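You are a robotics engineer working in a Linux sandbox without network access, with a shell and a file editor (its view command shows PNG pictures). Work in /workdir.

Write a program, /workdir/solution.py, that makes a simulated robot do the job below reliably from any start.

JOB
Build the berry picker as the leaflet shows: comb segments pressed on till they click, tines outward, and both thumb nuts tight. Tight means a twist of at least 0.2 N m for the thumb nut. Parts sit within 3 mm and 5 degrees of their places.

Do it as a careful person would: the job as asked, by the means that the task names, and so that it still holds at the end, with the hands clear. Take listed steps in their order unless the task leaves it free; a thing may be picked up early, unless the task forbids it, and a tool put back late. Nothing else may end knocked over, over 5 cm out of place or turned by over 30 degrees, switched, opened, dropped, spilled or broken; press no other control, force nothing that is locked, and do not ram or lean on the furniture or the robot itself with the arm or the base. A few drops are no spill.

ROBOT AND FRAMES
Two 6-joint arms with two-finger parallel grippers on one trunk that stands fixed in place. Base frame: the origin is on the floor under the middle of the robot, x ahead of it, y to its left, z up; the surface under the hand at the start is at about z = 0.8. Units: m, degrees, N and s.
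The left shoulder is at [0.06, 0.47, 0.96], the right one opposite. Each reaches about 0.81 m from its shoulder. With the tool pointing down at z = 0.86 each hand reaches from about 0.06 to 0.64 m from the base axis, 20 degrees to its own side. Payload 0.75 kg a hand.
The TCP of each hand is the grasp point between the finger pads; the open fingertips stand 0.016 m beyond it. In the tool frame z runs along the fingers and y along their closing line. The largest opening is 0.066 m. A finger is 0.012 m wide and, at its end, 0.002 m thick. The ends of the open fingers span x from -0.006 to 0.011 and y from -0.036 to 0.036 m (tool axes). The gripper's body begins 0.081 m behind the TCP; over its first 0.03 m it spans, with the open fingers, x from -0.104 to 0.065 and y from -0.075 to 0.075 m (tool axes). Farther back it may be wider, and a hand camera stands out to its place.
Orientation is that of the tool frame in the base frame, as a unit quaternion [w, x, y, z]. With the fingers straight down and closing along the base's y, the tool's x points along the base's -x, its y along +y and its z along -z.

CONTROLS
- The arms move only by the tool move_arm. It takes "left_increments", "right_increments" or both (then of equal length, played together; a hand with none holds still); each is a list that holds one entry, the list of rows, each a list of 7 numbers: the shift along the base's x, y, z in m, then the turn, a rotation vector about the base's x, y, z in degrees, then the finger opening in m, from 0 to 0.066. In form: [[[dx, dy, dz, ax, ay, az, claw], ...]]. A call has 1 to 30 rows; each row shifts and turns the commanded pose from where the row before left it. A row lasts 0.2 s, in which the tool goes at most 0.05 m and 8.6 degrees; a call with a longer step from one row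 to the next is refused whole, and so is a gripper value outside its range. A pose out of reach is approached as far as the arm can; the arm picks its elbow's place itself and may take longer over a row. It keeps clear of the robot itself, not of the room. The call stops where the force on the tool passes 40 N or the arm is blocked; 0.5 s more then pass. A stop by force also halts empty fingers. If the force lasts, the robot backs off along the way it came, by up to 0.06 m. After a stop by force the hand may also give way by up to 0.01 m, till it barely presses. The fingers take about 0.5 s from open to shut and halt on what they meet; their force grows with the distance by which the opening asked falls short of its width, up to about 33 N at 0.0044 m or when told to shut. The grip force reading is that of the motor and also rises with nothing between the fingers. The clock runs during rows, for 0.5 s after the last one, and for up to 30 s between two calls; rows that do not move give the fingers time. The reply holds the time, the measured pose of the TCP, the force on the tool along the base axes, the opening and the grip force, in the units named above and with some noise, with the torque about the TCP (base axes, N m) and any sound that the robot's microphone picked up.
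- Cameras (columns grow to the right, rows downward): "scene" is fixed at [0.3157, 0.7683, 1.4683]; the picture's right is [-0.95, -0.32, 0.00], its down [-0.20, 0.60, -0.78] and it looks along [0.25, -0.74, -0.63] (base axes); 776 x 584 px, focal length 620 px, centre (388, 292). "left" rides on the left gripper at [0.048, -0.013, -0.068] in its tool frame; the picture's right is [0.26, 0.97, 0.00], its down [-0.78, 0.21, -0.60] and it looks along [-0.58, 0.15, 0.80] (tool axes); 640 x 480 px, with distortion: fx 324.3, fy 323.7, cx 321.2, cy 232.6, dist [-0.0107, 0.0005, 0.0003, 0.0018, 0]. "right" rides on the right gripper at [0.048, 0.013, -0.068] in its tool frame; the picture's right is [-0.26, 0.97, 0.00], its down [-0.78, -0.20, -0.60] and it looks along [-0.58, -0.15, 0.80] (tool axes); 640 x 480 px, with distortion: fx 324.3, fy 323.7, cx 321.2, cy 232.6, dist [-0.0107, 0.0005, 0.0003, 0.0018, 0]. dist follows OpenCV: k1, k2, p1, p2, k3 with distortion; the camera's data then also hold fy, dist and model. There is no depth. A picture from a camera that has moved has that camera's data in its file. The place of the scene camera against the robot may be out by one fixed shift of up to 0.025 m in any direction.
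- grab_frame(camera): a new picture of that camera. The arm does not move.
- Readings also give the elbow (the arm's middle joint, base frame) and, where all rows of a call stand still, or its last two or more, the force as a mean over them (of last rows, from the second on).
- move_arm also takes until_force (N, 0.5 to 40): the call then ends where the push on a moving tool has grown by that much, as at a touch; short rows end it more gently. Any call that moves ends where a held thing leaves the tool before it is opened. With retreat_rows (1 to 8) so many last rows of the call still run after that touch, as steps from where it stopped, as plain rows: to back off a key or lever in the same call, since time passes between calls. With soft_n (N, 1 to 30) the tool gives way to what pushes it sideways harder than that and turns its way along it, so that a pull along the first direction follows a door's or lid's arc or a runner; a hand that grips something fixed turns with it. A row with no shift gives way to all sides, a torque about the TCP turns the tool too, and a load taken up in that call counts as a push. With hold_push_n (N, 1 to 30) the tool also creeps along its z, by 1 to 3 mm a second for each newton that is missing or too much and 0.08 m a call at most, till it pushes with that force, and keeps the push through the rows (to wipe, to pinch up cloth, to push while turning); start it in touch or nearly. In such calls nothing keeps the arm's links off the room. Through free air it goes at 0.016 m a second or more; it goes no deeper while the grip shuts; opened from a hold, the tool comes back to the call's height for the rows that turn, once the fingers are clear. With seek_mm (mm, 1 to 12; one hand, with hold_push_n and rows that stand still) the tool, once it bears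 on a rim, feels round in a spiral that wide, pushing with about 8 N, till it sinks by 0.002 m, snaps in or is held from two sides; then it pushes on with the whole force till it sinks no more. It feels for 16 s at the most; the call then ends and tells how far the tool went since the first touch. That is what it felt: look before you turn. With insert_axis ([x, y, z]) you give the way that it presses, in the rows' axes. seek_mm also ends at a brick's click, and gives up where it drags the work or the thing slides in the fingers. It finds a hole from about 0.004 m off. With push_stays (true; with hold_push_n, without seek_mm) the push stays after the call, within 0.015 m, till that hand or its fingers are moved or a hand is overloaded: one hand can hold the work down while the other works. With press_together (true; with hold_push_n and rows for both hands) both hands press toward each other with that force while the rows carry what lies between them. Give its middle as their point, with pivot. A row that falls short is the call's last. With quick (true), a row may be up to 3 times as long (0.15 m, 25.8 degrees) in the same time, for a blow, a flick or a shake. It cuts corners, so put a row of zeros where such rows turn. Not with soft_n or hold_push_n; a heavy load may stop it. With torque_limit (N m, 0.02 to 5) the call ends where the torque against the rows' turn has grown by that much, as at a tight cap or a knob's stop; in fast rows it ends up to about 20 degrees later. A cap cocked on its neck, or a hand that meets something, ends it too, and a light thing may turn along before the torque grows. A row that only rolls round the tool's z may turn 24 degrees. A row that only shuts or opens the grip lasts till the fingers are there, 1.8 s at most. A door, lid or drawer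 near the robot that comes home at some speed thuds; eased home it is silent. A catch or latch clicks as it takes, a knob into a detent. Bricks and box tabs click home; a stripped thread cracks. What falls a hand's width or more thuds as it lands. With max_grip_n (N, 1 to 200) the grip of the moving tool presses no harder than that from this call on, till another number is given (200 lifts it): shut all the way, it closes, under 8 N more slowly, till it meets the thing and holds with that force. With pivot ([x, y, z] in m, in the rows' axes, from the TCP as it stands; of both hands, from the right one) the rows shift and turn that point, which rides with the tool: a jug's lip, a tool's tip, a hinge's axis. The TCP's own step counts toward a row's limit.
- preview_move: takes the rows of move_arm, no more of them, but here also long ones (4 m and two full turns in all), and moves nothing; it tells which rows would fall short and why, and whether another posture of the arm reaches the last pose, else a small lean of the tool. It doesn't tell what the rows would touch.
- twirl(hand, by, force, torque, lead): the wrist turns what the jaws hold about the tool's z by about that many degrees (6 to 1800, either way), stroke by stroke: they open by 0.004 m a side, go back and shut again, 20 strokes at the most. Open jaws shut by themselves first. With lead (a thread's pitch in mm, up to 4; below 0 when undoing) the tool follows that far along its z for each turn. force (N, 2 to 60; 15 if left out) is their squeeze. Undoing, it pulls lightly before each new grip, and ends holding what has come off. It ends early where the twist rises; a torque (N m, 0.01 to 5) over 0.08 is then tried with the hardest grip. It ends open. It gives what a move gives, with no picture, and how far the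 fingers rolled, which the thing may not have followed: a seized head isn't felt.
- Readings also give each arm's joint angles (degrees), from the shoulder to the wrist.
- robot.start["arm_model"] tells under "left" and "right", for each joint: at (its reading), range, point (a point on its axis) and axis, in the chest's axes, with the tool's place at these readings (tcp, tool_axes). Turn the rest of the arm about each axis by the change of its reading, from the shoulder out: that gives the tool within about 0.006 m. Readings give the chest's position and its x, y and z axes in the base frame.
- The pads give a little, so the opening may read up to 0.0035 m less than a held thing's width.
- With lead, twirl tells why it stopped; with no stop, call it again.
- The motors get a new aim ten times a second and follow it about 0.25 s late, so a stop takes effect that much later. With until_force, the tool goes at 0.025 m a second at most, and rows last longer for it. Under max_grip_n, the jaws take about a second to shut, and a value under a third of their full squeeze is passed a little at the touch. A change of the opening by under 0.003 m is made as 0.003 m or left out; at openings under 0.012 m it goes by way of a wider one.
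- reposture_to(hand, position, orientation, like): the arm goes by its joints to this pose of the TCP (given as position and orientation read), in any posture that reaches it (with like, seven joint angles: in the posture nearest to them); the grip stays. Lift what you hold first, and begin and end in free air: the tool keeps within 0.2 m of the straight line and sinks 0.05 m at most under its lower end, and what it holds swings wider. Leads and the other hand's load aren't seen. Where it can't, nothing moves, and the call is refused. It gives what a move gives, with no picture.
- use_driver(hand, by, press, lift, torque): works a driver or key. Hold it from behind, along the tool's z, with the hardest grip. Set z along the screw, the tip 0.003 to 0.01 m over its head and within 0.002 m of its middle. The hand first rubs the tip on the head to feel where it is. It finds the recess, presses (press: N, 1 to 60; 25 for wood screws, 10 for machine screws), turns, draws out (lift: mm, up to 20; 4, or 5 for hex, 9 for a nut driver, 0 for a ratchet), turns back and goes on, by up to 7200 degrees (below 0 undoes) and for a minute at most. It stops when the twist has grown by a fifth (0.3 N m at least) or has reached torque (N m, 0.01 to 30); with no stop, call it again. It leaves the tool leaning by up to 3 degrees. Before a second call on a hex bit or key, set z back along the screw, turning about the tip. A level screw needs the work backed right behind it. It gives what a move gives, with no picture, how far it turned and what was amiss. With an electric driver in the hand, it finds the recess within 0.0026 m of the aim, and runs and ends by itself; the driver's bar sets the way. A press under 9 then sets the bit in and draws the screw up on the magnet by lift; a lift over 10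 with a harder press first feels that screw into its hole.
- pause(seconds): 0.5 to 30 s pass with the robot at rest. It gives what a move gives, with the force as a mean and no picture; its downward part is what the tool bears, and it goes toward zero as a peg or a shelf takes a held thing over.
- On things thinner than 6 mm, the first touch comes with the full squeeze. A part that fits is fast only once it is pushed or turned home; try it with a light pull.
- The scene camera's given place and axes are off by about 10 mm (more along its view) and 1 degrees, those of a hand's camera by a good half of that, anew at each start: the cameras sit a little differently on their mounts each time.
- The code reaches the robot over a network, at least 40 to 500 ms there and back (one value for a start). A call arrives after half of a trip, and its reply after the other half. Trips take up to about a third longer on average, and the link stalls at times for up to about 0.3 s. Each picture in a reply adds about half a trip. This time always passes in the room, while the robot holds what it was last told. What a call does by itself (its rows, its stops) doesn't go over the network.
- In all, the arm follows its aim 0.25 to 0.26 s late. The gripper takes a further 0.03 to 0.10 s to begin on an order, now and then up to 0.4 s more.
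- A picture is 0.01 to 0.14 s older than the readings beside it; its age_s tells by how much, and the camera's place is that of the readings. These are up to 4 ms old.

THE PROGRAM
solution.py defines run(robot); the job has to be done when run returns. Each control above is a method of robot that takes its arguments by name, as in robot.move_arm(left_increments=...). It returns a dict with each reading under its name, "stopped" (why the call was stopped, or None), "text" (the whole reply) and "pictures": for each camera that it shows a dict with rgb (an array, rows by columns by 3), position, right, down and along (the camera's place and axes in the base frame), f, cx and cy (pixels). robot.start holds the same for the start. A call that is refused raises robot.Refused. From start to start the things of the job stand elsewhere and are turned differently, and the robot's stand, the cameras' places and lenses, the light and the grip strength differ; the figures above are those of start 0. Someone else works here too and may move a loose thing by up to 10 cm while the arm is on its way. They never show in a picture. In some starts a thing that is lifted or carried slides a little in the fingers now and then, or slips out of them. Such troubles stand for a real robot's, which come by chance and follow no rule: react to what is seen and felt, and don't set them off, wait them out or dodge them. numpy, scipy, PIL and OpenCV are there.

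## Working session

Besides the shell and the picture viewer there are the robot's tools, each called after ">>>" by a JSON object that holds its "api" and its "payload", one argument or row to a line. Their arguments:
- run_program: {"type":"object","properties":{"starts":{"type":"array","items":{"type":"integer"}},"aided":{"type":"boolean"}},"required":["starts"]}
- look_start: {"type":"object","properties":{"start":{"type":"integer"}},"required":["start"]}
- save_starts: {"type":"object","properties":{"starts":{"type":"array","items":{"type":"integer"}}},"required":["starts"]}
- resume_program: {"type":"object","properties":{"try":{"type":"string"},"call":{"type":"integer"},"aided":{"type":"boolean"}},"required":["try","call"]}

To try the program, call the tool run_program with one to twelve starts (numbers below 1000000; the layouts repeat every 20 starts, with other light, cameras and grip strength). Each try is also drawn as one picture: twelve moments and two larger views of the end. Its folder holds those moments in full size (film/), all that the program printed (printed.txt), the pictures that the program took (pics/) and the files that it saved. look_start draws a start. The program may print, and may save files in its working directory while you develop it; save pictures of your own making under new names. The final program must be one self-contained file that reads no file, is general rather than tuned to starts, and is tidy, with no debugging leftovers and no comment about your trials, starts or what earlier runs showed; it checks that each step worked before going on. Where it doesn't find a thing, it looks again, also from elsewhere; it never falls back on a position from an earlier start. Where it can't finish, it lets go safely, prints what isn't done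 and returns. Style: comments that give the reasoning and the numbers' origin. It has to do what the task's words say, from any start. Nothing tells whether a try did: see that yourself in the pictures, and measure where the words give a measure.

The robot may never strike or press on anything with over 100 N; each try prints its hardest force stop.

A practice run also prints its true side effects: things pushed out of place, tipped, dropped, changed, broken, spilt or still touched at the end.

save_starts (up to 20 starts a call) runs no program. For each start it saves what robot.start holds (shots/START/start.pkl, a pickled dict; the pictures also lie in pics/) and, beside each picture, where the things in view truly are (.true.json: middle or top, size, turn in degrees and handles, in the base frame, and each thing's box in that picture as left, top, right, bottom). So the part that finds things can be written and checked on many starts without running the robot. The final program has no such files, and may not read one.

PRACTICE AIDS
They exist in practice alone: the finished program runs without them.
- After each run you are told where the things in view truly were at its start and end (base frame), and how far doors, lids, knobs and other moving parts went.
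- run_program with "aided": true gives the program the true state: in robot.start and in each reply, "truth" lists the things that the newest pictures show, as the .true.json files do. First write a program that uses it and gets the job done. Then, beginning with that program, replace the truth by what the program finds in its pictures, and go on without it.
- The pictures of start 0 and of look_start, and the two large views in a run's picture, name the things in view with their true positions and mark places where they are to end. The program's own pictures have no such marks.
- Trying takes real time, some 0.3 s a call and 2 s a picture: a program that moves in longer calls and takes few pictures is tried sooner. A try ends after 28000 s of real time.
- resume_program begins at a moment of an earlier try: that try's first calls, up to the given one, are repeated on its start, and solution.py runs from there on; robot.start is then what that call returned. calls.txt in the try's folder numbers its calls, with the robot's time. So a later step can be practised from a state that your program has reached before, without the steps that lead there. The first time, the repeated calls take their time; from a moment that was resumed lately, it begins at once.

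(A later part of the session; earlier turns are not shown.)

```bash
cd /workdir && wc -l src/*.py && cat w/mk.sh && cat src/a_geom.py src/b_shape.py
```

```text
    97 src/a_geom.py
   155 src/b_shape.py
   203 src/c_pic.py
   199 src/c_zparts.py
   339 src/d_arm.py
   316 src/e_plan.py
   128 src/f_find.py
   311 src/g_bench.py
   351 src/h_act.py
  2099 total
#!/bin/bash
# usage: mk.sh extra.py...  -> solution.py
cd /workdir; cat src/[a-x]_*.py "$@" > solution.py; python -c "import ast;ast.parse(open('solution.py').read())"
import functools
import itertools

import cv2
import numpy as np
from scipy.optimize import linprog
from scipy.spatial import ConvexHull
from scipy.spatial.transform import Rotation

# ---------------------------------------------------------------------------
# Poses are 4 x 4 matrices; lengths in m and angles in rad unless a name or
# a factor (MM, DEG) says otherwise.
# ---------------------------------------------------------------------------
MM = 1e-3
DEG = np.pi / 180
X, Y, Z = np.eye(3)


def rot(vector):
    return cv2.Rodrigues(np.asarray(vector, float))[0]


def rotvec(matrix):
    return Rotation.from_matrix(matrix[:3, :3]).as_rotvec()


def pose(at=(0, 0, 0), turn=None):
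    T = np.eye(4)
    T[:3, 3] = at
    if turn is not None:
        T[:3, :3] = turn
    return T


def flat(x, y, z, yaw=0.0):
    return pose((x, y, z), rot(Z * yaw))


def inv(T):
    return pose(-T[:3, :3].T @ T[:3, 3], T[:3, :3].T)


def apply(T, points):
    return np.asarray(points) @ T[:3, :3].T + T[:3, 3]


def shifted(T, by):
    moved = T.copy()
    moved[..., :3, 3] += by
    return moved


def nudge(T, step):
    """T shifted by step[:3] and turned by step[3:], both in its own axes."""
    return T @ pose(step[:3], rot(step[3:]))


def between(A, B):
    """The step with which nudge takes A to B."""
    D = inv(A) @ B
    return np.r_[D[:3, 3], rotvec(D)]


def adjoint(T):
    """Turns a small step in T's own axes into the same step in T's parent frame."""
    A = np.zeros((6, 6))
    A[:3, :3] = A[3:, 3:] = T[:3, :3]
    A[:3, 3:] = np.cross(T[:3, 3], T[:3, :3].T).T
    return A


def yaw_of(T):
    return np.arctan2(T[1, 0] - T[0, 1], T[0, 0] + T[1, 1])


def tilt_of(T):
    return np.arccos(np.clip(T[2, 2], -1, 1))


def wrap(angle):
    return (angle + np.pi) % (2 * np.pi) - np.pi


def unit(v):
    return v / np.maximum(np.linalg.norm(v, axis=-1, keepdims=True), 1e-12)


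def spread(shift_mm, turn_deg):
    """Covariance of a pose from the standard deviations of its six numbers."""
    return np.diag(np.r_[np.ones(3) * shift_mm * MM, np.ones(3) * turn_deg * DEG] ** 2)



def on_level(T, shift_mm, turn_deg):
    """Covariance of the pose T of a thing that may have slid and turned on a level top."""
    A = adjoint(pose(turn=T[:3, :3].T))
    return A @ spread((shift_mm, shift_mm, 0.2), (0.2, 0.2, turn_deg)) @ A.T

# ---------------------------------------------------------------------------
# Models of the parts: points along their edges, and convex solids that hide
# edges from a camera and that the hand has to keep clear of.
# ---------------------------------------------------------------------------
WOOD, RED, YELLOW, BLACK, METAL, HOLE, BOARD, TINE = range(8)
# How much an edge counts in a fit. Bright metal mirrors its ground, which shifts its outline.
TRUST = np.array([1, 1, 1, 1, 0.7, 1, 1, 0.06])


class Shape:
    """Built in mm, kept in m."""

    def __init__(self):
        self.rows, self.solids, self.corners = [], [], []

    def edge(self, a, b, n1, n2, stuff, pitch=3.0, radius=0.0, count=None):
        """An edge between faces with normals n1 and n2, or (radius) a round bar's flank."""
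        a, b = np.array(a, float), np.array(b, float)
        count = count or max(2, int(round(np.linalg.norm(b - a) / pitch)))
        for s in (np.arange(count) + 0.7) / (count + 0.4):
            self.rows.append([*(a + s * (b - a)) * MM, *unit(b - a), *n1, *n2, radius * MM, stuff])

    def ring(self, centre, axis, radius, stuff, count=12):
        """A rim: of a cylinder's end that faces along axis, or of a hole."""
        u = unit(np.cross(axis, X if abs(axis[0]) < 0.9 else Y))
        for angle in (np.arange(count) + 0.5) * 2 * np.pi / count:
            out = rot(np.array(axis) * angle) @ u
            self.rows.append([*(centre + radius * out) * MM, *np.cross(axis, out), *axis,
                              *(axis if stuff == HOLE else out), 0, stuff])
            if stuff == HOLE:
                self.rows[-1][9:12] = out

    def solid(self, outline, axis, low, high):
        """A convex prism; outline runs anticlockwise round the axis (0, 1 or 2)."""
        u, v, w = np.roll(np.eye(3), -axis - 1, axis=0)
        ring = np.array(outline, float) @ [u, v]
        normals = unit(np.cross(np.roll(ring, -1, axis=0) - ring, w))
        self.solids.append((np.vstack([normals, w, -w]),
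                            np.r_[(normals * ring).sum(1), high, -low] * MM))
        self.corners.append(np.vstack([ring + low * w, ring + high * w]) * MM)

    def prism(self, outline, axis, low, high, stuff, pieces=None, pitch=3.0):
        """A prism with its edges; pieces splits an outline that is not convex."""
        u, v, w = np.roll(np.eye(3), -axis - 1, axis=0)
        ring = np.array(outline, float) @ [u, v]
        normals = unit(np.cross(np.roll(ring, -1, axis=0) - ring, w))
        for i, (a, b) in enumerate(zip(ring, np.roll(ring, -1, axis=0))):
            self.edge(a + low * w, b + low * w, normals[i], -w, stuff, pitch)
            self.edge(a + high * w, b + high * w, normals[i], w, stuff, pitch)
            if np.cross(normals[i - 1], normals[i]) @ w > 0:
                self.edge(a + low * w, a + high * w, normals[i - 1], normals[i], stuff, pitch)
        for piece in pieces or [outline]:
            self.solid(piece, axis, low, high)

    def box(self, xs, ys, zs, stuff, pitch=3.0):
        outline = [(xs[0], ys[0]), (xs[1], ys[0]), (xs[1], ys[1]), (xs[0], ys[1])]
        self.prism(outline, 2, *zs, stuff, pitch=pitch)

    def bar(self, centre, axis, low, high, radius, stuff, pitch=3.0, cone=0.0):
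        """A round bar along an axis; its last stretch of length cone tapers."""
        u, v, w = np.roll(np.eye(3), -axis - 1, axis=0)
        c = centre[0] * u + centre[1] * v
        for side in (-1, 1):
            self.edge(c + low * w, c + (high - cone) * w, w, w, stuff, pitch, side * radius)
        angles = np.arange(8) * np.pi / 4
        self.solid(np.c_[np.cos(angles), np.sin(angles)] * radius + centre, axis, low, high)

    def lump(self, corners, stuff, pitch=3.0):
        """The convex body round some corners."""
        corners = np.array(corners, float)
        hull = ConvexHull(corners)
        normals = hull.equations[:, :3]
        for i, k in itertools.product(range(len(normals)), range(3)):
            j = hull.neighbors[i, k]
            if i < j and normals[i] @ normals[j] < 0.95:
                self.edge(*corners[np.delete(hull.simplices[i], k)], normals[i], normals[j], stuff, pitch)
        self.solids.append((normals, -hull.equations[:, 3] * MM))
        self.corners.append(corners * MM)

    def add(self, other, T):
        rows = np.array(other.rows)
        turned = (rows[:, :12].reshape(-1, 4, 3) @ T[:3, :3].T).reshape(-1, 12)
        turned[:, :3] += T[:3, 3]
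        self.rows += np.c_[turned, rows[:, 12:]].tolist()
        self.solids += [(n @ T[:3, :3].T, b + n @ T[:3, :3].T @ T[:3, 3]) for n, b in other.solids]
        self.corners += [apply(T, c) for c in other.corners]

    def done(self):
        rows = np.array(self.rows)
        self.points, self.tangents = rows[:, 0:3], rows[:, 3:6]
        self.n1, self.n2, self.radius = rows[:, 6:9], rows[:, 9:12], rows[:, 12]
        self.stuff = rows[:, 13].astype(int)
        # All solids get the same number of faces, so that they are tested in one go.
        most = max(len(b) for _, b in self.solids)
        self.faces = np.array([np.resize(n, (most, 3)) for n, _ in self.solids])
        self.offsets = np.array([np.resize(b, most) for _, b in self.solids])
        self.hull = np.vstack(self.corners)
        self.probes = np.vstack([self.hull, (self.points + np.cross(self.tangents, (0.6, 0.64, 0.48))
                                             * self.radius[:, None])[::2]])
        self.low, self.high = self.hull.min(0), self.hull.max(0)
        self.middle, self.span = (self.low + self.high) / 2, np.linalg.norm(self.high - self.low) / 2
        return self

    def outline(self, eye):
        """Edge points as seen from eye: place, way out of the part, and whether
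        the point is on the outline (else on a crease) and faces the eye at all."""
        view = unit(eye - self.points)
        across = unit(np.cross(self.tangents, view))
        points = self.points + across * self.radius[:, None]
        f1, f2 = (self.n1 * view).sum(1), (self.n2 * view).sum(1)
        is_round, is_hole = self.radius != 0, self.stuff == HOLE
        out = np.where(is_round[:, None], across * np.sign(self.radius)[:, None], self.n1 + self.n2)
        out[is_hole] = self.n2[is_hole]
        rim = is_round | is_hole | (np.minimum(f1, f2) < 0)
        seen = np.where(is_hole, f1 > 0.3, is_round | (np.maximum(f1, f2) > 0.03))
        return points, across * np.sign((across * out).sum(1))[:, None], rim, seen

    def hides(self, points, eye, slack=0.3 * MM):
        """Which of the lines from points to eye pass through the part."""
        start = np.einsum('sfk,nk->nsf', self.faces, points) - self.offsets + slack
        end = self.faces @ eye - self.offsets + slack
        with np.errstate(divide='ignore', invalid='ignore'):
            cross = start / (start - end)
        enter = np.where(start > 0, np.where(end < 0, cross, 2.0), 0.0).max(2)
        leave = np.where((start <= 0) & (end > 0), cross, 1.0).min(2)
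        return (enter < leave).any(1)

    def heights(self, T, points):
        """How high the part at pose T reaches where the points lie, seen from above."""
        normals = self.faces @ T[:3, :3].T
        slack = self.offsets + normals @ T[:3, 3] - np.einsum('sfk,nk->nsf', normals[..., :2], points[:, :2])
        upward = normals[..., 2]
        tops = np.where(upward > 0.01, slack / np.maximum(upward, 0.01), np.inf).min(2)
        return np.where((upward * tops[..., None] < slack + 1e-6).all(2), tops, -np.inf).max(1)

    def distance(self, points, far):
        """About how far the nearest of the points lies outside the part, up to far."""
        points = points[((points > self.low - far) & (points < self.high + far)).all(1)]
        return (self.faces @ points.T - self.offsets[..., None]).max(1).min(initial=far)


def clearance(a, A, b, B, far=20 * MM):
    """About how far shape a at pose A is from shape b at pose B, up to far."""
    D = inv(A) @ B
    if np.linalg.norm(apply(D, b.middle) - a.middle) > a.span + b.span + far:
        return far
    return min(a.distance(apply(D, b.probes), far), b.distance(apply(inv(D), a.probes), far))



def overlap(a, A, b, B):
    """Whether the two shapes would have to pass through each other."""
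    cores = apply(inv(A) @ B, [corners.mean(0) for corners in b.corners])
    return clearance(a, A, b, B) < -3 * MM or a.distance(cores, 1 * MM) < -1 * MM
```

```bash
cd /workdir && cat src/c_pic.py src/c_zparts.py
```

```text
# ---------------------------------------------------------------------------
# Pictures, and fitting a model's edges to them.
# ---------------------------------------------------------------------------
class Picture:
    def __init__(self, data):
        self.rgb = np.asarray(data['rgb'])
        self.smooth = cv2.GaussianBlur(self.rgb.astype(np.float32), (0, 0), 0.6)
        self.f = np.array([data['f'], data.get('fy', data['f'])])
        self.centre = np.array([data['cx'], data['cy']])
        self.dist = np.array(data.get('dist', np.zeros(5)), float)
        u, _, vt = np.linalg.svd(np.c_[data['right'], data['down'], data['along']])
        self.told = pose(data['position'], u @ vt)
        self.free = np.ones(self.rgb.shape[:2], bool)

    def project(self, points):
        """Pixels of points that are given in the camera's axes."""
        xy = points[..., :2] / np.maximum(points[..., 2:], 5 * MM)
        x, y = np.moveaxis(np.clip(xy, -2, 2), -1, 0)
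        k1, k2, p1, p2, k3 = self.dist
        r2 = x * x + y * y
        k = 1 + r2 * (k1 + r2 * (k2 + r2 * k3))
        return np.stack([x * k + 2 * p1 * x * y + p2 * (r2 + 2 * x * x),
                         y * k + 2 * p2 * x * y + p1 * (r2 + 2 * y * y)], -1) * self.f + self.centre

    def rays(self, pixels):
        matrix = np.array([[self.f[0], 0, self.centre[0]], [0, self.f[1], self.centre[1]], [0, 0, 1]])
        xy = cv2.undistortPoints(np.array(pixels, float).reshape(-1, 1, 2), matrix, self.dist)[:, 0]
        return np.c_[xy, np.ones(len(xy))]

    def shows(self, pixels, border=3):
        height, width = self.free.shape
        u, v = np.moveaxis(np.round(pixels).astype(int), -1, 0)
        inside = (u >= border) & (u < width - border) & (v >= border) & (v < height - border)
        return inside & self.free[v.clip(0, height - 1), u.clip(0, width - 1)]

    def sample(self, pixels):
        pixels = pixels.astype(np.float32)
        return cv2.remap(self.smooth, pixels[..., 0], pixels[..., 1], cv2.INTER_CUBIC,
                         borderMode=cv2.BORDER_REPLICATE)


def hues(rgb):
    """log(R/G) and log(G/B), which a shadow leaves alone; the 12 calms the noise in the dark."""
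    logs = np.log(np.maximum(rgb, 0) + 12)
    return logs[..., 0] - logs[..., 1], logs[..., 1] - logs[..., 2], logs.mean(-1)


def soft(value, low, high):
    return np.clip((value - low) / (high - low), 0, 1)


def likeness(stuff, inner, outer):
    """How well (0.1 to 1) the colours on the two sides of an outline suit the part's stuff."""
    (u1, v1, l1), (u0, v0, l0) = hues(inner), hues(outer)
    glare = soft(l1 - l0, 0.1, 0.3) * soft(inner.min(-1), 140, 190)
    dark = soft(inner.max(-1), 200, 150) * (0.5 + 0.5 * soft(l0 - l1, -0.1, 0.1))
    grey = soft(v0 - u0 - v1 + u1, 0.06, 0.16) * soft(np.abs(u1) + np.abs(v1), 0.22, 0.14) * soft(l1, 5.55, 5.4)
    suits = np.choose(stuff, [
        soft(u1 - u0 + 0.3 * (v1 - v0), -0.02, 0.1) * soft(u1, 0.6, 0.4),    # wood
        soft(u1 - u0, 0.03, 0.25) * soft(u1, 0.15, 0.35),                    # red
        np.maximum(soft(v1 - v0, 0.03, 0.2) * soft(v1, 0.15, 0.35), glare),  # yellow, brass
        np.maximum(dark, grey),                                              # black, grey in the sun
        np.ones_like(u1),                                                    # metal mirrors anything
        soft(l0 - l1, 0.0, 0.2),                                             # hole
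        soft(u0 - u1, 0.0, 0.08),                                            # green board
        np.ones_like(u1)])                                                   # tine
    return 0.1 + 0.9 * suits


def visible_edges(picture, shape, T, others=()):
    """The model's edge points that the picture can show, for the model at T in the camera's axes.
    others are (shape, pose in the camera's axes) of things that may stand in the way."""
    eye = inv(T)[:3, 3]
    points, out, rim, seen = shape.outline(eye)
    in_camera = apply(T, points)
    pixels = picture.project(in_camera)
    keep = np.flatnonzero(seen & picture.shows(pixels) & (in_camera[:, 2] > 15 * MM))
    keep = keep[~shape.hides(points[keep], eye)]
    for other, U in others:
        back = inv(U)
        keep = keep[~other.hides(apply(back, in_camera[keep]), back[:3, 3], slack=-0.5 * MM)]
    along = picture.project(apply(T, points[keep] + shape.tangents[keep] * 0.2 * MM)) - pixels[keep]
    normal = unit(along)[:, ::-1] * (1, -1)
    outward = picture.project(apply(T, points[keep] + out[keep] * 0.2 * MM)) - pixels[keep]
    normal *= np.where((normal * outward).sum(1) < 0, -1, 1)[:, None]
    return keep, points[keep], pixels[keep], normal, rim[keep]


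def edge_profiles(picture, pixels, normal, stuff, rim, reach):
    """Along each point's normal, at whole pixels from -reach to reach: how much there is an
    edge (0 to 1, only at the steepest places), and where exactly it lies."""
    steps = np.arange(-reach - 3, reach + 4)
    line = pixels[:, None] + normal[:, None] * steps[:, None]
    aside = normal[:, None, ::-1] * (1.2, -1.2)
    before, here, after = (picture.sample(line + k * aside) for k in (-1, 0, 1))
    colour = (before + here + after) / 3
    slope = np.linalg.norm(colour[:, 2:] - colour[:, :-2], axis=2) / 2
    left, middle, right = slope[:, 1:-3], slope[:, 2:-2], slope[:, 3:-1]
    peak = (middle > left) & (middle >= right) & picture.shows(line[:, 3:-3], 2)
    where = steps[3:-3] + np.clip(0.5 * (left - right) / np.minimum(left - 2 * middle + right, -1e-6), -0.5, 0.5)
    # An edge that crosses the model's edge at an angle is not that edge.
    skew = np.linalg.norm(after - before, axis=2)[:, 3:-3] / 2.4
    contrast = middle / (2.0 + 0.03 * colour[:, 3:-3].mean(2))
    worth = peak * contrast ** 2 / (1 + contrast ** 2) * soft(skew / (middle + 1), 0.7, 0.3)
    suits = likeness(stuff[:, None], colour[:, 1:-5], colour[:, 5:-1])
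    return worth * np.where(rim[:, None], suits, 0.7), where


def pixel_slopes(picture, T, points, normal):
    """How far each edge point moves along its normal for a small step of T."""
    p = apply(T, points)
    n = normal * picture.f
    g = np.c_[n, -(n * p[:, :2]).sum(1) / p[:, 2]] / p[:, 2:] @ T[:3, :3]
    return np.c_[g, np.cross(points, g)]


class Fit:
    """A model's pose in the camera's axes (T), what the picture alone tells about it (info,
    with pull, the gradient at T), the covariance with the guess counted in, the share of the
    edge points that were met (score) and how many there are."""

    def __init__(self, T, info, pull, covariance, score, count):
        self.T, self.info, self.pull, self.covariance = T, info, pull, covariance
        self.score, self.count = score, count


# Edges are found to about 0.4 px, but neighbours err alike; so each counts as 1.2 px.
EDGE_NOISE = 1.2


def refine(picture, shape, T, guess, covariance, others=(), widths=(3.0, 1.8, 1.1, 0.8)):
    """Draws the model from T onto the nearest edges, ever more narrowly."""
    prior = np.linalg.inv(covariance)
    for width in widths:
        keep, points, pixels, normal, rim = visible_edges(picture, shape, T, others)
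        if len(keep) < 8:
            return Fit(guess, np.zeros((6, 6)), np.zeros(6), covariance, 0.0, len(keep))
        worth, where = edge_profiles(picture, pixels, normal, shape.stuff[keep], rim, int(2.5 * width) + 1)
        J = pixel_slopes(picture, T, points, normal)
        gone, step = between(guess, T), np.zeros(6)
        for _ in range(5):
            miss = where - (J @ step)[:, None]
            share = worth * np.exp(-0.5 * (miss / width) ** 2)
            met = share.max(1)
            share *= TRUST[shape.stuff[keep], None] / (share.sum(1, keepdims=True) + 0.15)
            info = (J.T * share.sum(1)) @ J / EDGE_NOISE ** 2
            pull = J.T @ (share * miss).sum(1) / EDGE_NOISE ** 2
            change = np.linalg.solve(info + prior, pull - prior @ (gone + step))
            step += change
        T = nudge(T, step)
    score = np.average(met, weights=np.sqrt(TRUST[shape.stuff[keep]]))
    return Fit(T, info, pull - info @ change, np.linalg.inv(info + prior), score, len(keep))


def fit(picture, shape, guess, covariance, others=(), tries=3):
    """The best pose near a guess. Many poses that the guess allows are scored against the edge
    profiles, the best ones are bred on, and the winners are refined."""
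    keep, points, pixels, normal, rim = visible_edges(picture, shape, guess, others)
    if len(keep) < 8:
        return Fit(guess, np.zeros((6, 6)), np.zeros(6), covariance, 0.0, len(keep))
    rng = np.random.default_rng(len(keep))
    some = rng.permutation(len(keep))[:260]
    root = np.linalg.cholesky(covariance)
    J = pixel_slopes(picture, guess, points[some], normal[some]) @ root
    reach = int(np.clip(2.8 * np.percentile(np.linalg.norm(J, axis=1), 85), 5, 70))
    worth, _ = edge_profiles(picture, pixels[some], normal[some], shape.stuff[keep[some]], rim[some], reach)
    # In these axes the guess is a unit ball, and gain tells the pixels moved for a unit step.
    _, gain, axes = np.linalg.svd(J / np.sqrt(len(some)), full_matrices=False)
    J, root = J @ axes.T, root @ axes.T
    offsets = np.arange(-reach, reach + 1)
    rows = np.arange(len(some))
    crowd = rng.normal(size=(2500, 6)) * np.where(gain > 2, 1.2, 0.3)
    for width in (4.0, 3.0, 2.2, 1.6, 1.2):
        bell = np.exp(-0.5 * (np.arange(-10, 11) / width) ** 2)
        padded = np.pad(worth, ((0, 0), (10, 10)))
        near = np.max([padded[:, i:i + len(offsets)] * b for i, b in enumerate(bell) if b > 0.05], axis=0)
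        near[:, [0, -1]] = 0
        cells = np.clip(np.rint(crowd @ J.T).astype(int) + reach, 0, 2 * reach)
        scores = near[rows, cells].mean(1) - 0.004 * (crowd ** 2).sum(1)
        best = distinct(crowd[np.argsort(-scores)[:300]], gain, 1.5 * width, 10)
        jitter = rng.normal(size=(len(best), 90, 6)) * np.minimum(0.5 * width / gain, 0.5)
        jitter[:, 0] = 0
        crowd = (best[:, None] + jitter).reshape(-1, 6)
    fits = [refine(picture, shape, nudge(guess, root @ c), guess, covariance, others)
            for c in distinct(best, gain, 3.0, tries)]
    for f in fits:      # a pose must not gain by hiding the edges that don't suit it
        f.score *= min(f.count / len(keep), 1)
    return max(fits, key=lambda f: f.score - 0.004 * surprise(between(guess, f.T), covariance))


def distinct(crowd, gain, pixels, most):
    """The first few of the crowd that lie that many pixels from each other."""
    kept = []
    while len(crowd) and len(kept) < most:
        kept.append(crowd[0])
        crowd = crowd[np.linalg.norm((crowd - crowd[0]) * gain, axis=1) > pixels]
    return np.array(kept)


def surprise(step, covariance):
    return step @ np.linalg.solve(covariance, step)


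# ---------------------------------------------------------------------------
# The parts, in mm, measured from many views of them. Each has its origin in the
# middle of its underside and the floor's axes: x from the comb to the back, z up.
# ---------------------------------------------------------------------------
PLATE = 9.0          # thickness of the floor and of the handle plate
WALL = 62.0          # height of the sides and the back
ROD_X, ROD_Y, ROD_TOP = 11.5, 61.5, 94.0
COMB_X, COMB_PITCH = -54.0, 18.0
BACK_X, NOTCH_X = 59.0, -30.0


def make_floor():
    s = Shape()
    s.box((-65, 65), (-68, 68), (0, PLATE), WOOD)
    for i, x in itertools.product(range(6), (COMB_X - 5.5, COMB_X + 5.5)):
        stud = (x, (i - 2.5) * COMB_PITCH)
        s.bar(stud, 2, PLATE, PLATE + 10, 2.35, METAL, pitch=4, cone=1.5)
        s.ring(np.r_[stud, PLATE + 10], Z, 1.4, METAL, 4)
    for (x, y), side in itertools.product([(COMB_X, ROD_Y), (50, ROD_Y), (BACK_X, 35)], (-1, 1)):
        s.bar((x, side * y), 2, PLATE, PLATE + 14, 3.0, METAL, cone=1.2)
        s.ring(np.r_[x, side * y, PLATE + 13], Z, 2.9, METAL, 6)
    for side in (-1, 1):
        s.bar((ROD_X, side * ROD_Y), 2, PLATE, ROD_TOP, 2.75, METAL, cone=2)
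        s.ring(np.r_[ROD_X, side * ROD_Y, ROD_TOP], Z, 1.9, METAL, 6)
    return s.done()


def make_comb():
    s = Shape()
    s.box((-11, 11), (-8.5, 8.5), (0, 18), BLACK, pitch=1.5)
    for y in (-4.5, 4.5):
        s.bar((y, 4.0), 0, -87, -11, 1.5, TINE, pitch=4)
    for x in (-5.5, 5.5):
        s.ring(np.r_[x, 0, 0], -Z, 2.6, HOLE, 8)
    return s.done()


def make_bar():
    s = Shape()
    s.prism([(-68, 0), (-55, 0), (-55, 19), (55, 19), (55, 0), (68, 0), (68, 28), (-68, 28)],
            0, -9.8, 9.8, METAL,
            [[(-68, 0), (-55, 0), (-55, 28), (-68, 28)], [(55, 0), (68, 0), (68, 28), (55, 28)],
             [(-68, 19), (68, 19), (68, 28), (-68, 28)]])
    for side in (-1, 1):
        s.ring(np.r_[0, side * ROD_Y, 28], Z, 3.5, HOLE)
        s.ring(np.r_[0, side * ROD_Y, 0], -Z, 3.5, HOLE)
    return s.done()


def make_side():
    s = Shape()
    s.prism([(0, -42), (28.3, -42), (28.3, -65), (41.5, -65), (WALL, -42), (WALL, -35), (53, -35),
             (53, -25), (WALL, -25), (WALL, 65), (0, 65)], 1, -6.5, 6.5, RED,
            [[(0, -42), (53, -42), (53, 65), (0, 65)],
             [(28.3, -65), (41.5, -65), (WALL, -42), (WALL, -35), (28.3, -35)],
             [(28.3, -25), (WALL, -25), (WALL, 65), (28.3, 65)]])
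    for x in (ROD_X, 50):
        s.ring(np.r_[x, 0, WALL], Z, 3.4, HOLE)
        s.ring(np.r_[x, 0, 0], -Z, 3.4, HOLE)
    return s.done()


def make_back():
    s = Shape()
    s.box((-6, 6), (-54, 54), (0, WALL), RED)
    for y in (-35, 35):
        s.ring(np.r_[0, y, WALL], Z, 3.4, HOLE)
    return s.done()


def make_gate():
    s = Shape()
    s.box((-2, 2), (-52, 52), (0, 48), YELLOW)
    s.bar((48, 0), 1, -67, 67, 3.9, YELLOW)
    for side in (-1, 1):
        s.ring(np.r_[0, side * 67, 48], Y * side, 3.9, YELLOW)
    return s.done()


def make_lid():
    """The handle plate."""
    s = Shape()
    s.box((-53.5, 53.5), (-68, 68), (0, PLATE), WOOD)
    for side in (-1, 1):
        s.box(sorted((side * 41.5, side * 50.5)), (-8.5, 8.5), (PLATE, 51), WOOD)
        s.ring(np.r_[0, side * ROD_Y, PLATE], Z, 3.4, HOLE)
        for x in np.arange(-38, 39, 4.0):    # the grip is a barrel, 22 mm across in its middle
            s.edge((x - 1, 0, 41.5), (x + 1, 0, 41.5), X, X, RED, count=1,
                   radius=side * (11.1 - 2.0 * (x / 41.5) ** 2))
    angles = np.arange(8) * np.pi / 4
    s.solid(np.c_[np.cos(angles), np.sin(angles)] * 9.5 + (0, 41.5), 0, -41.5, 41.5)
    return s.done()


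def make_nut():
    s = Shape()
    s.bar((0, 0), 2, 4, 15, 13, YELLOW, pitch=2)
    s.ring(np.r_[0, 0, 16], Z, 12.55, YELLOW, 36)
    s.ring(np.r_[0, 0, 4], -Z, 13, YELLOW, 36)
    s.ring(np.r_[0, 0, 16], Z, 3.05, HOLE, 16)
    s.solid([(-5, -5), (5, -5), (5, 5), (-5, 5)], 2, 0, 4)      # the hub on which it stands
    return s.done()


def make_rack():
    """The half of a rack that holds one thin part."""
    s = Shape()
    s.box((-45, 45), (-22, 22), (0, 18), WOOD, pitch=4)
    return s.done()


def make_space():
    """The room that the picker takes up. Its tines stand out over the board, 11 mm above it."""
    s = Shape()
    s.box((-143, -65), (-52, 52), (-15, 25), TINE, pitch=8)
    s.box((-61, 61), (-64, 64), (0, 100), WOOD, pitch=8)
    return s.done()


def make_board():
    """The work board, with its origin on top."""
    s = Shape()
    s.box((-210, 210), (-380, 380), (-15, 0), BOARD, pitch=12)
    return s.done()


def make_surroundings():
    """What stands round the board and is tall: a grow bag off its left end, the leaflet behind."""
    s = Shape()
    angles = np.arange(20) * np.pi / 10
    for radius, low, high in ((158, -15, 75), (172, 75, 235)):
        s.prism(np.c_[np.cos(angles), np.sin(angles)] * radius + (-16, 581), 2, low, high, BLACK, pitch=25)
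    s.box((235, 400), (-500, 500), (-15, 400), BLACK, pitch=100)
    return s.done()


SHAPES = dict(board=make_board(), surroundings=make_surroundings(),
              floor=make_floor(), comb=make_comb(), bar=make_bar(), side=make_side(),
              back=make_back(), gate=make_gate(), lid=make_lid(), nut=make_nut(),
              rack=make_rack(), space=make_space())


# Where the parts belong on the floor, in the leaflet's order.
SEATS = dict(comb=[(COMB_X, (2.5 - i) * COMB_PITCH, PLATE) for i in range(6)],
             bar=[(COMB_X, 0, PLATE)],
             side=[(0, ROD_Y, PLATE), (0, -ROD_Y, PLATE)],
             back=[(BACK_X, 0, PLATE)],
             gate=[(NOTCH_X, 0, PLATE + 53 + 3.9 - 48)],
             lid=[(ROD_X, 0, PLATE + WALL)],
             nut=[(ROD_X, ROD_Y, 2 * PLATE + WALL), (ROD_X, -ROD_Y, 2 * PLATE + WALL)])
# The way in, from where a part clears its neighbours: x and z from its seat, and a turn about z.
# The back has only 1 mm of play between the sides, so it goes in askew and is squared in there.
WAYS_IN = dict(comb=[(0, 27, 0)], bar=[(0, 32, 0)], side=[(0, 102, 0)], gate=[(0, 73, 0)], lid=[(0, 40, 0)],
               back=[(-22, 74, 28), (-22, 42, 28), (-22, 38, 0), (0, 34, 0)], nut=[(0, 31, 0)])
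# Where it has to be threaded on or in: the height above its seat, and the points of it that must hit.
ENTRIES = dict(comb=[(10, [(-11, 0, 0), (11, 0, 0)])],
               bar=[(15, [(0, -ROD_Y, 0), (0, ROD_Y, 0)])],
               side=[(85, [(ROD_X, 0, 0)]), (14, [(50, 0, 0)])],
               back=[(14, [(0, -35, 0), (0, 35, 0)])],
               gate=[(53, [(0, -52, 0), (0, 52, 0)]), (7, [(0, -ROD_Y, 48), (0, ROD_Y, 48)])],
               lid=[(23, [(0, -ROD_Y, 0), (0, ROD_Y, 0)])],
               nut=[(14, [(0, 0, 0)])])
# How many turns about its z leave a part looking the same.
SYMMETRY = dict(board=2, floor=1, comb=1, side=1, bar=2, back=2, gate=2, lid=2, nut=24)
# The thin parts come standing in the slots of racks: a slot's pose in the part's frame.
SLOTS = dict(side=flat(10 * MM, 0, -6 * MM), back=flat(0, 0, -6 * MM, np.pi / 2), gate=flat(0, 0, -6 * MM, np.pi / 2))
# How a part may lie after a fall, as turns in degrees from upright: first the ways from which one
# quarter turn of a hand rights it, then those that take two.
FALLEN = dict(comb=([90 * X, -90 * X, 90 * Y], [180 * X]), bar=([90 * X], [90 * Y, 180 * X]),
              side=([90 * Y], [90 * X, -90 * X, 180 * X]), back=([90 * X], [90 * Y]),
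              gate=([], [90 * Y]), nut=([90 * X], [180 * X]))


class Rest:
    """One way for a part to lie: its pose T over a spot on the board, and its shape so turned."""

    def __init__(self, kind, turn, quarters):
        self.T, self.quarters, self.shape = pose(turn=rot(turn * DEG)), quarters, Shape()
        self.T[:2, 3] = -self.T[:2, 2] * SHAPES[kind].middle[2]
        self.T[2, 3] = -apply(self.T, SHAPES[kind].hull)[:, 2].min() if quarters else 0
        self.shape.add(SHAPES[kind], self.T)
        self.shape.done()


@functools.lru_cache(None)
def rests_of(kind):
    """Upright comes first."""
    return [Rest(kind, turn, quarters)
            for quarters, turns in enumerate(([0 * X], *FALLEN.get(kind, ()))) for turn in turns]


@functools.lru_cache(None)
def twins(kind):
    return np.array([pose(turn=rot(Z * 2 * np.pi * i / SYMMETRY[kind])) for i in range(SYMMETRY[kind])])


def quarters_from_upright(kind, T):
    return max(rests_of(kind), key=lambda rest: ((T @ twins(kind))[:, 2, :3] @ rest.T[2, :3]).max()).quarters
```

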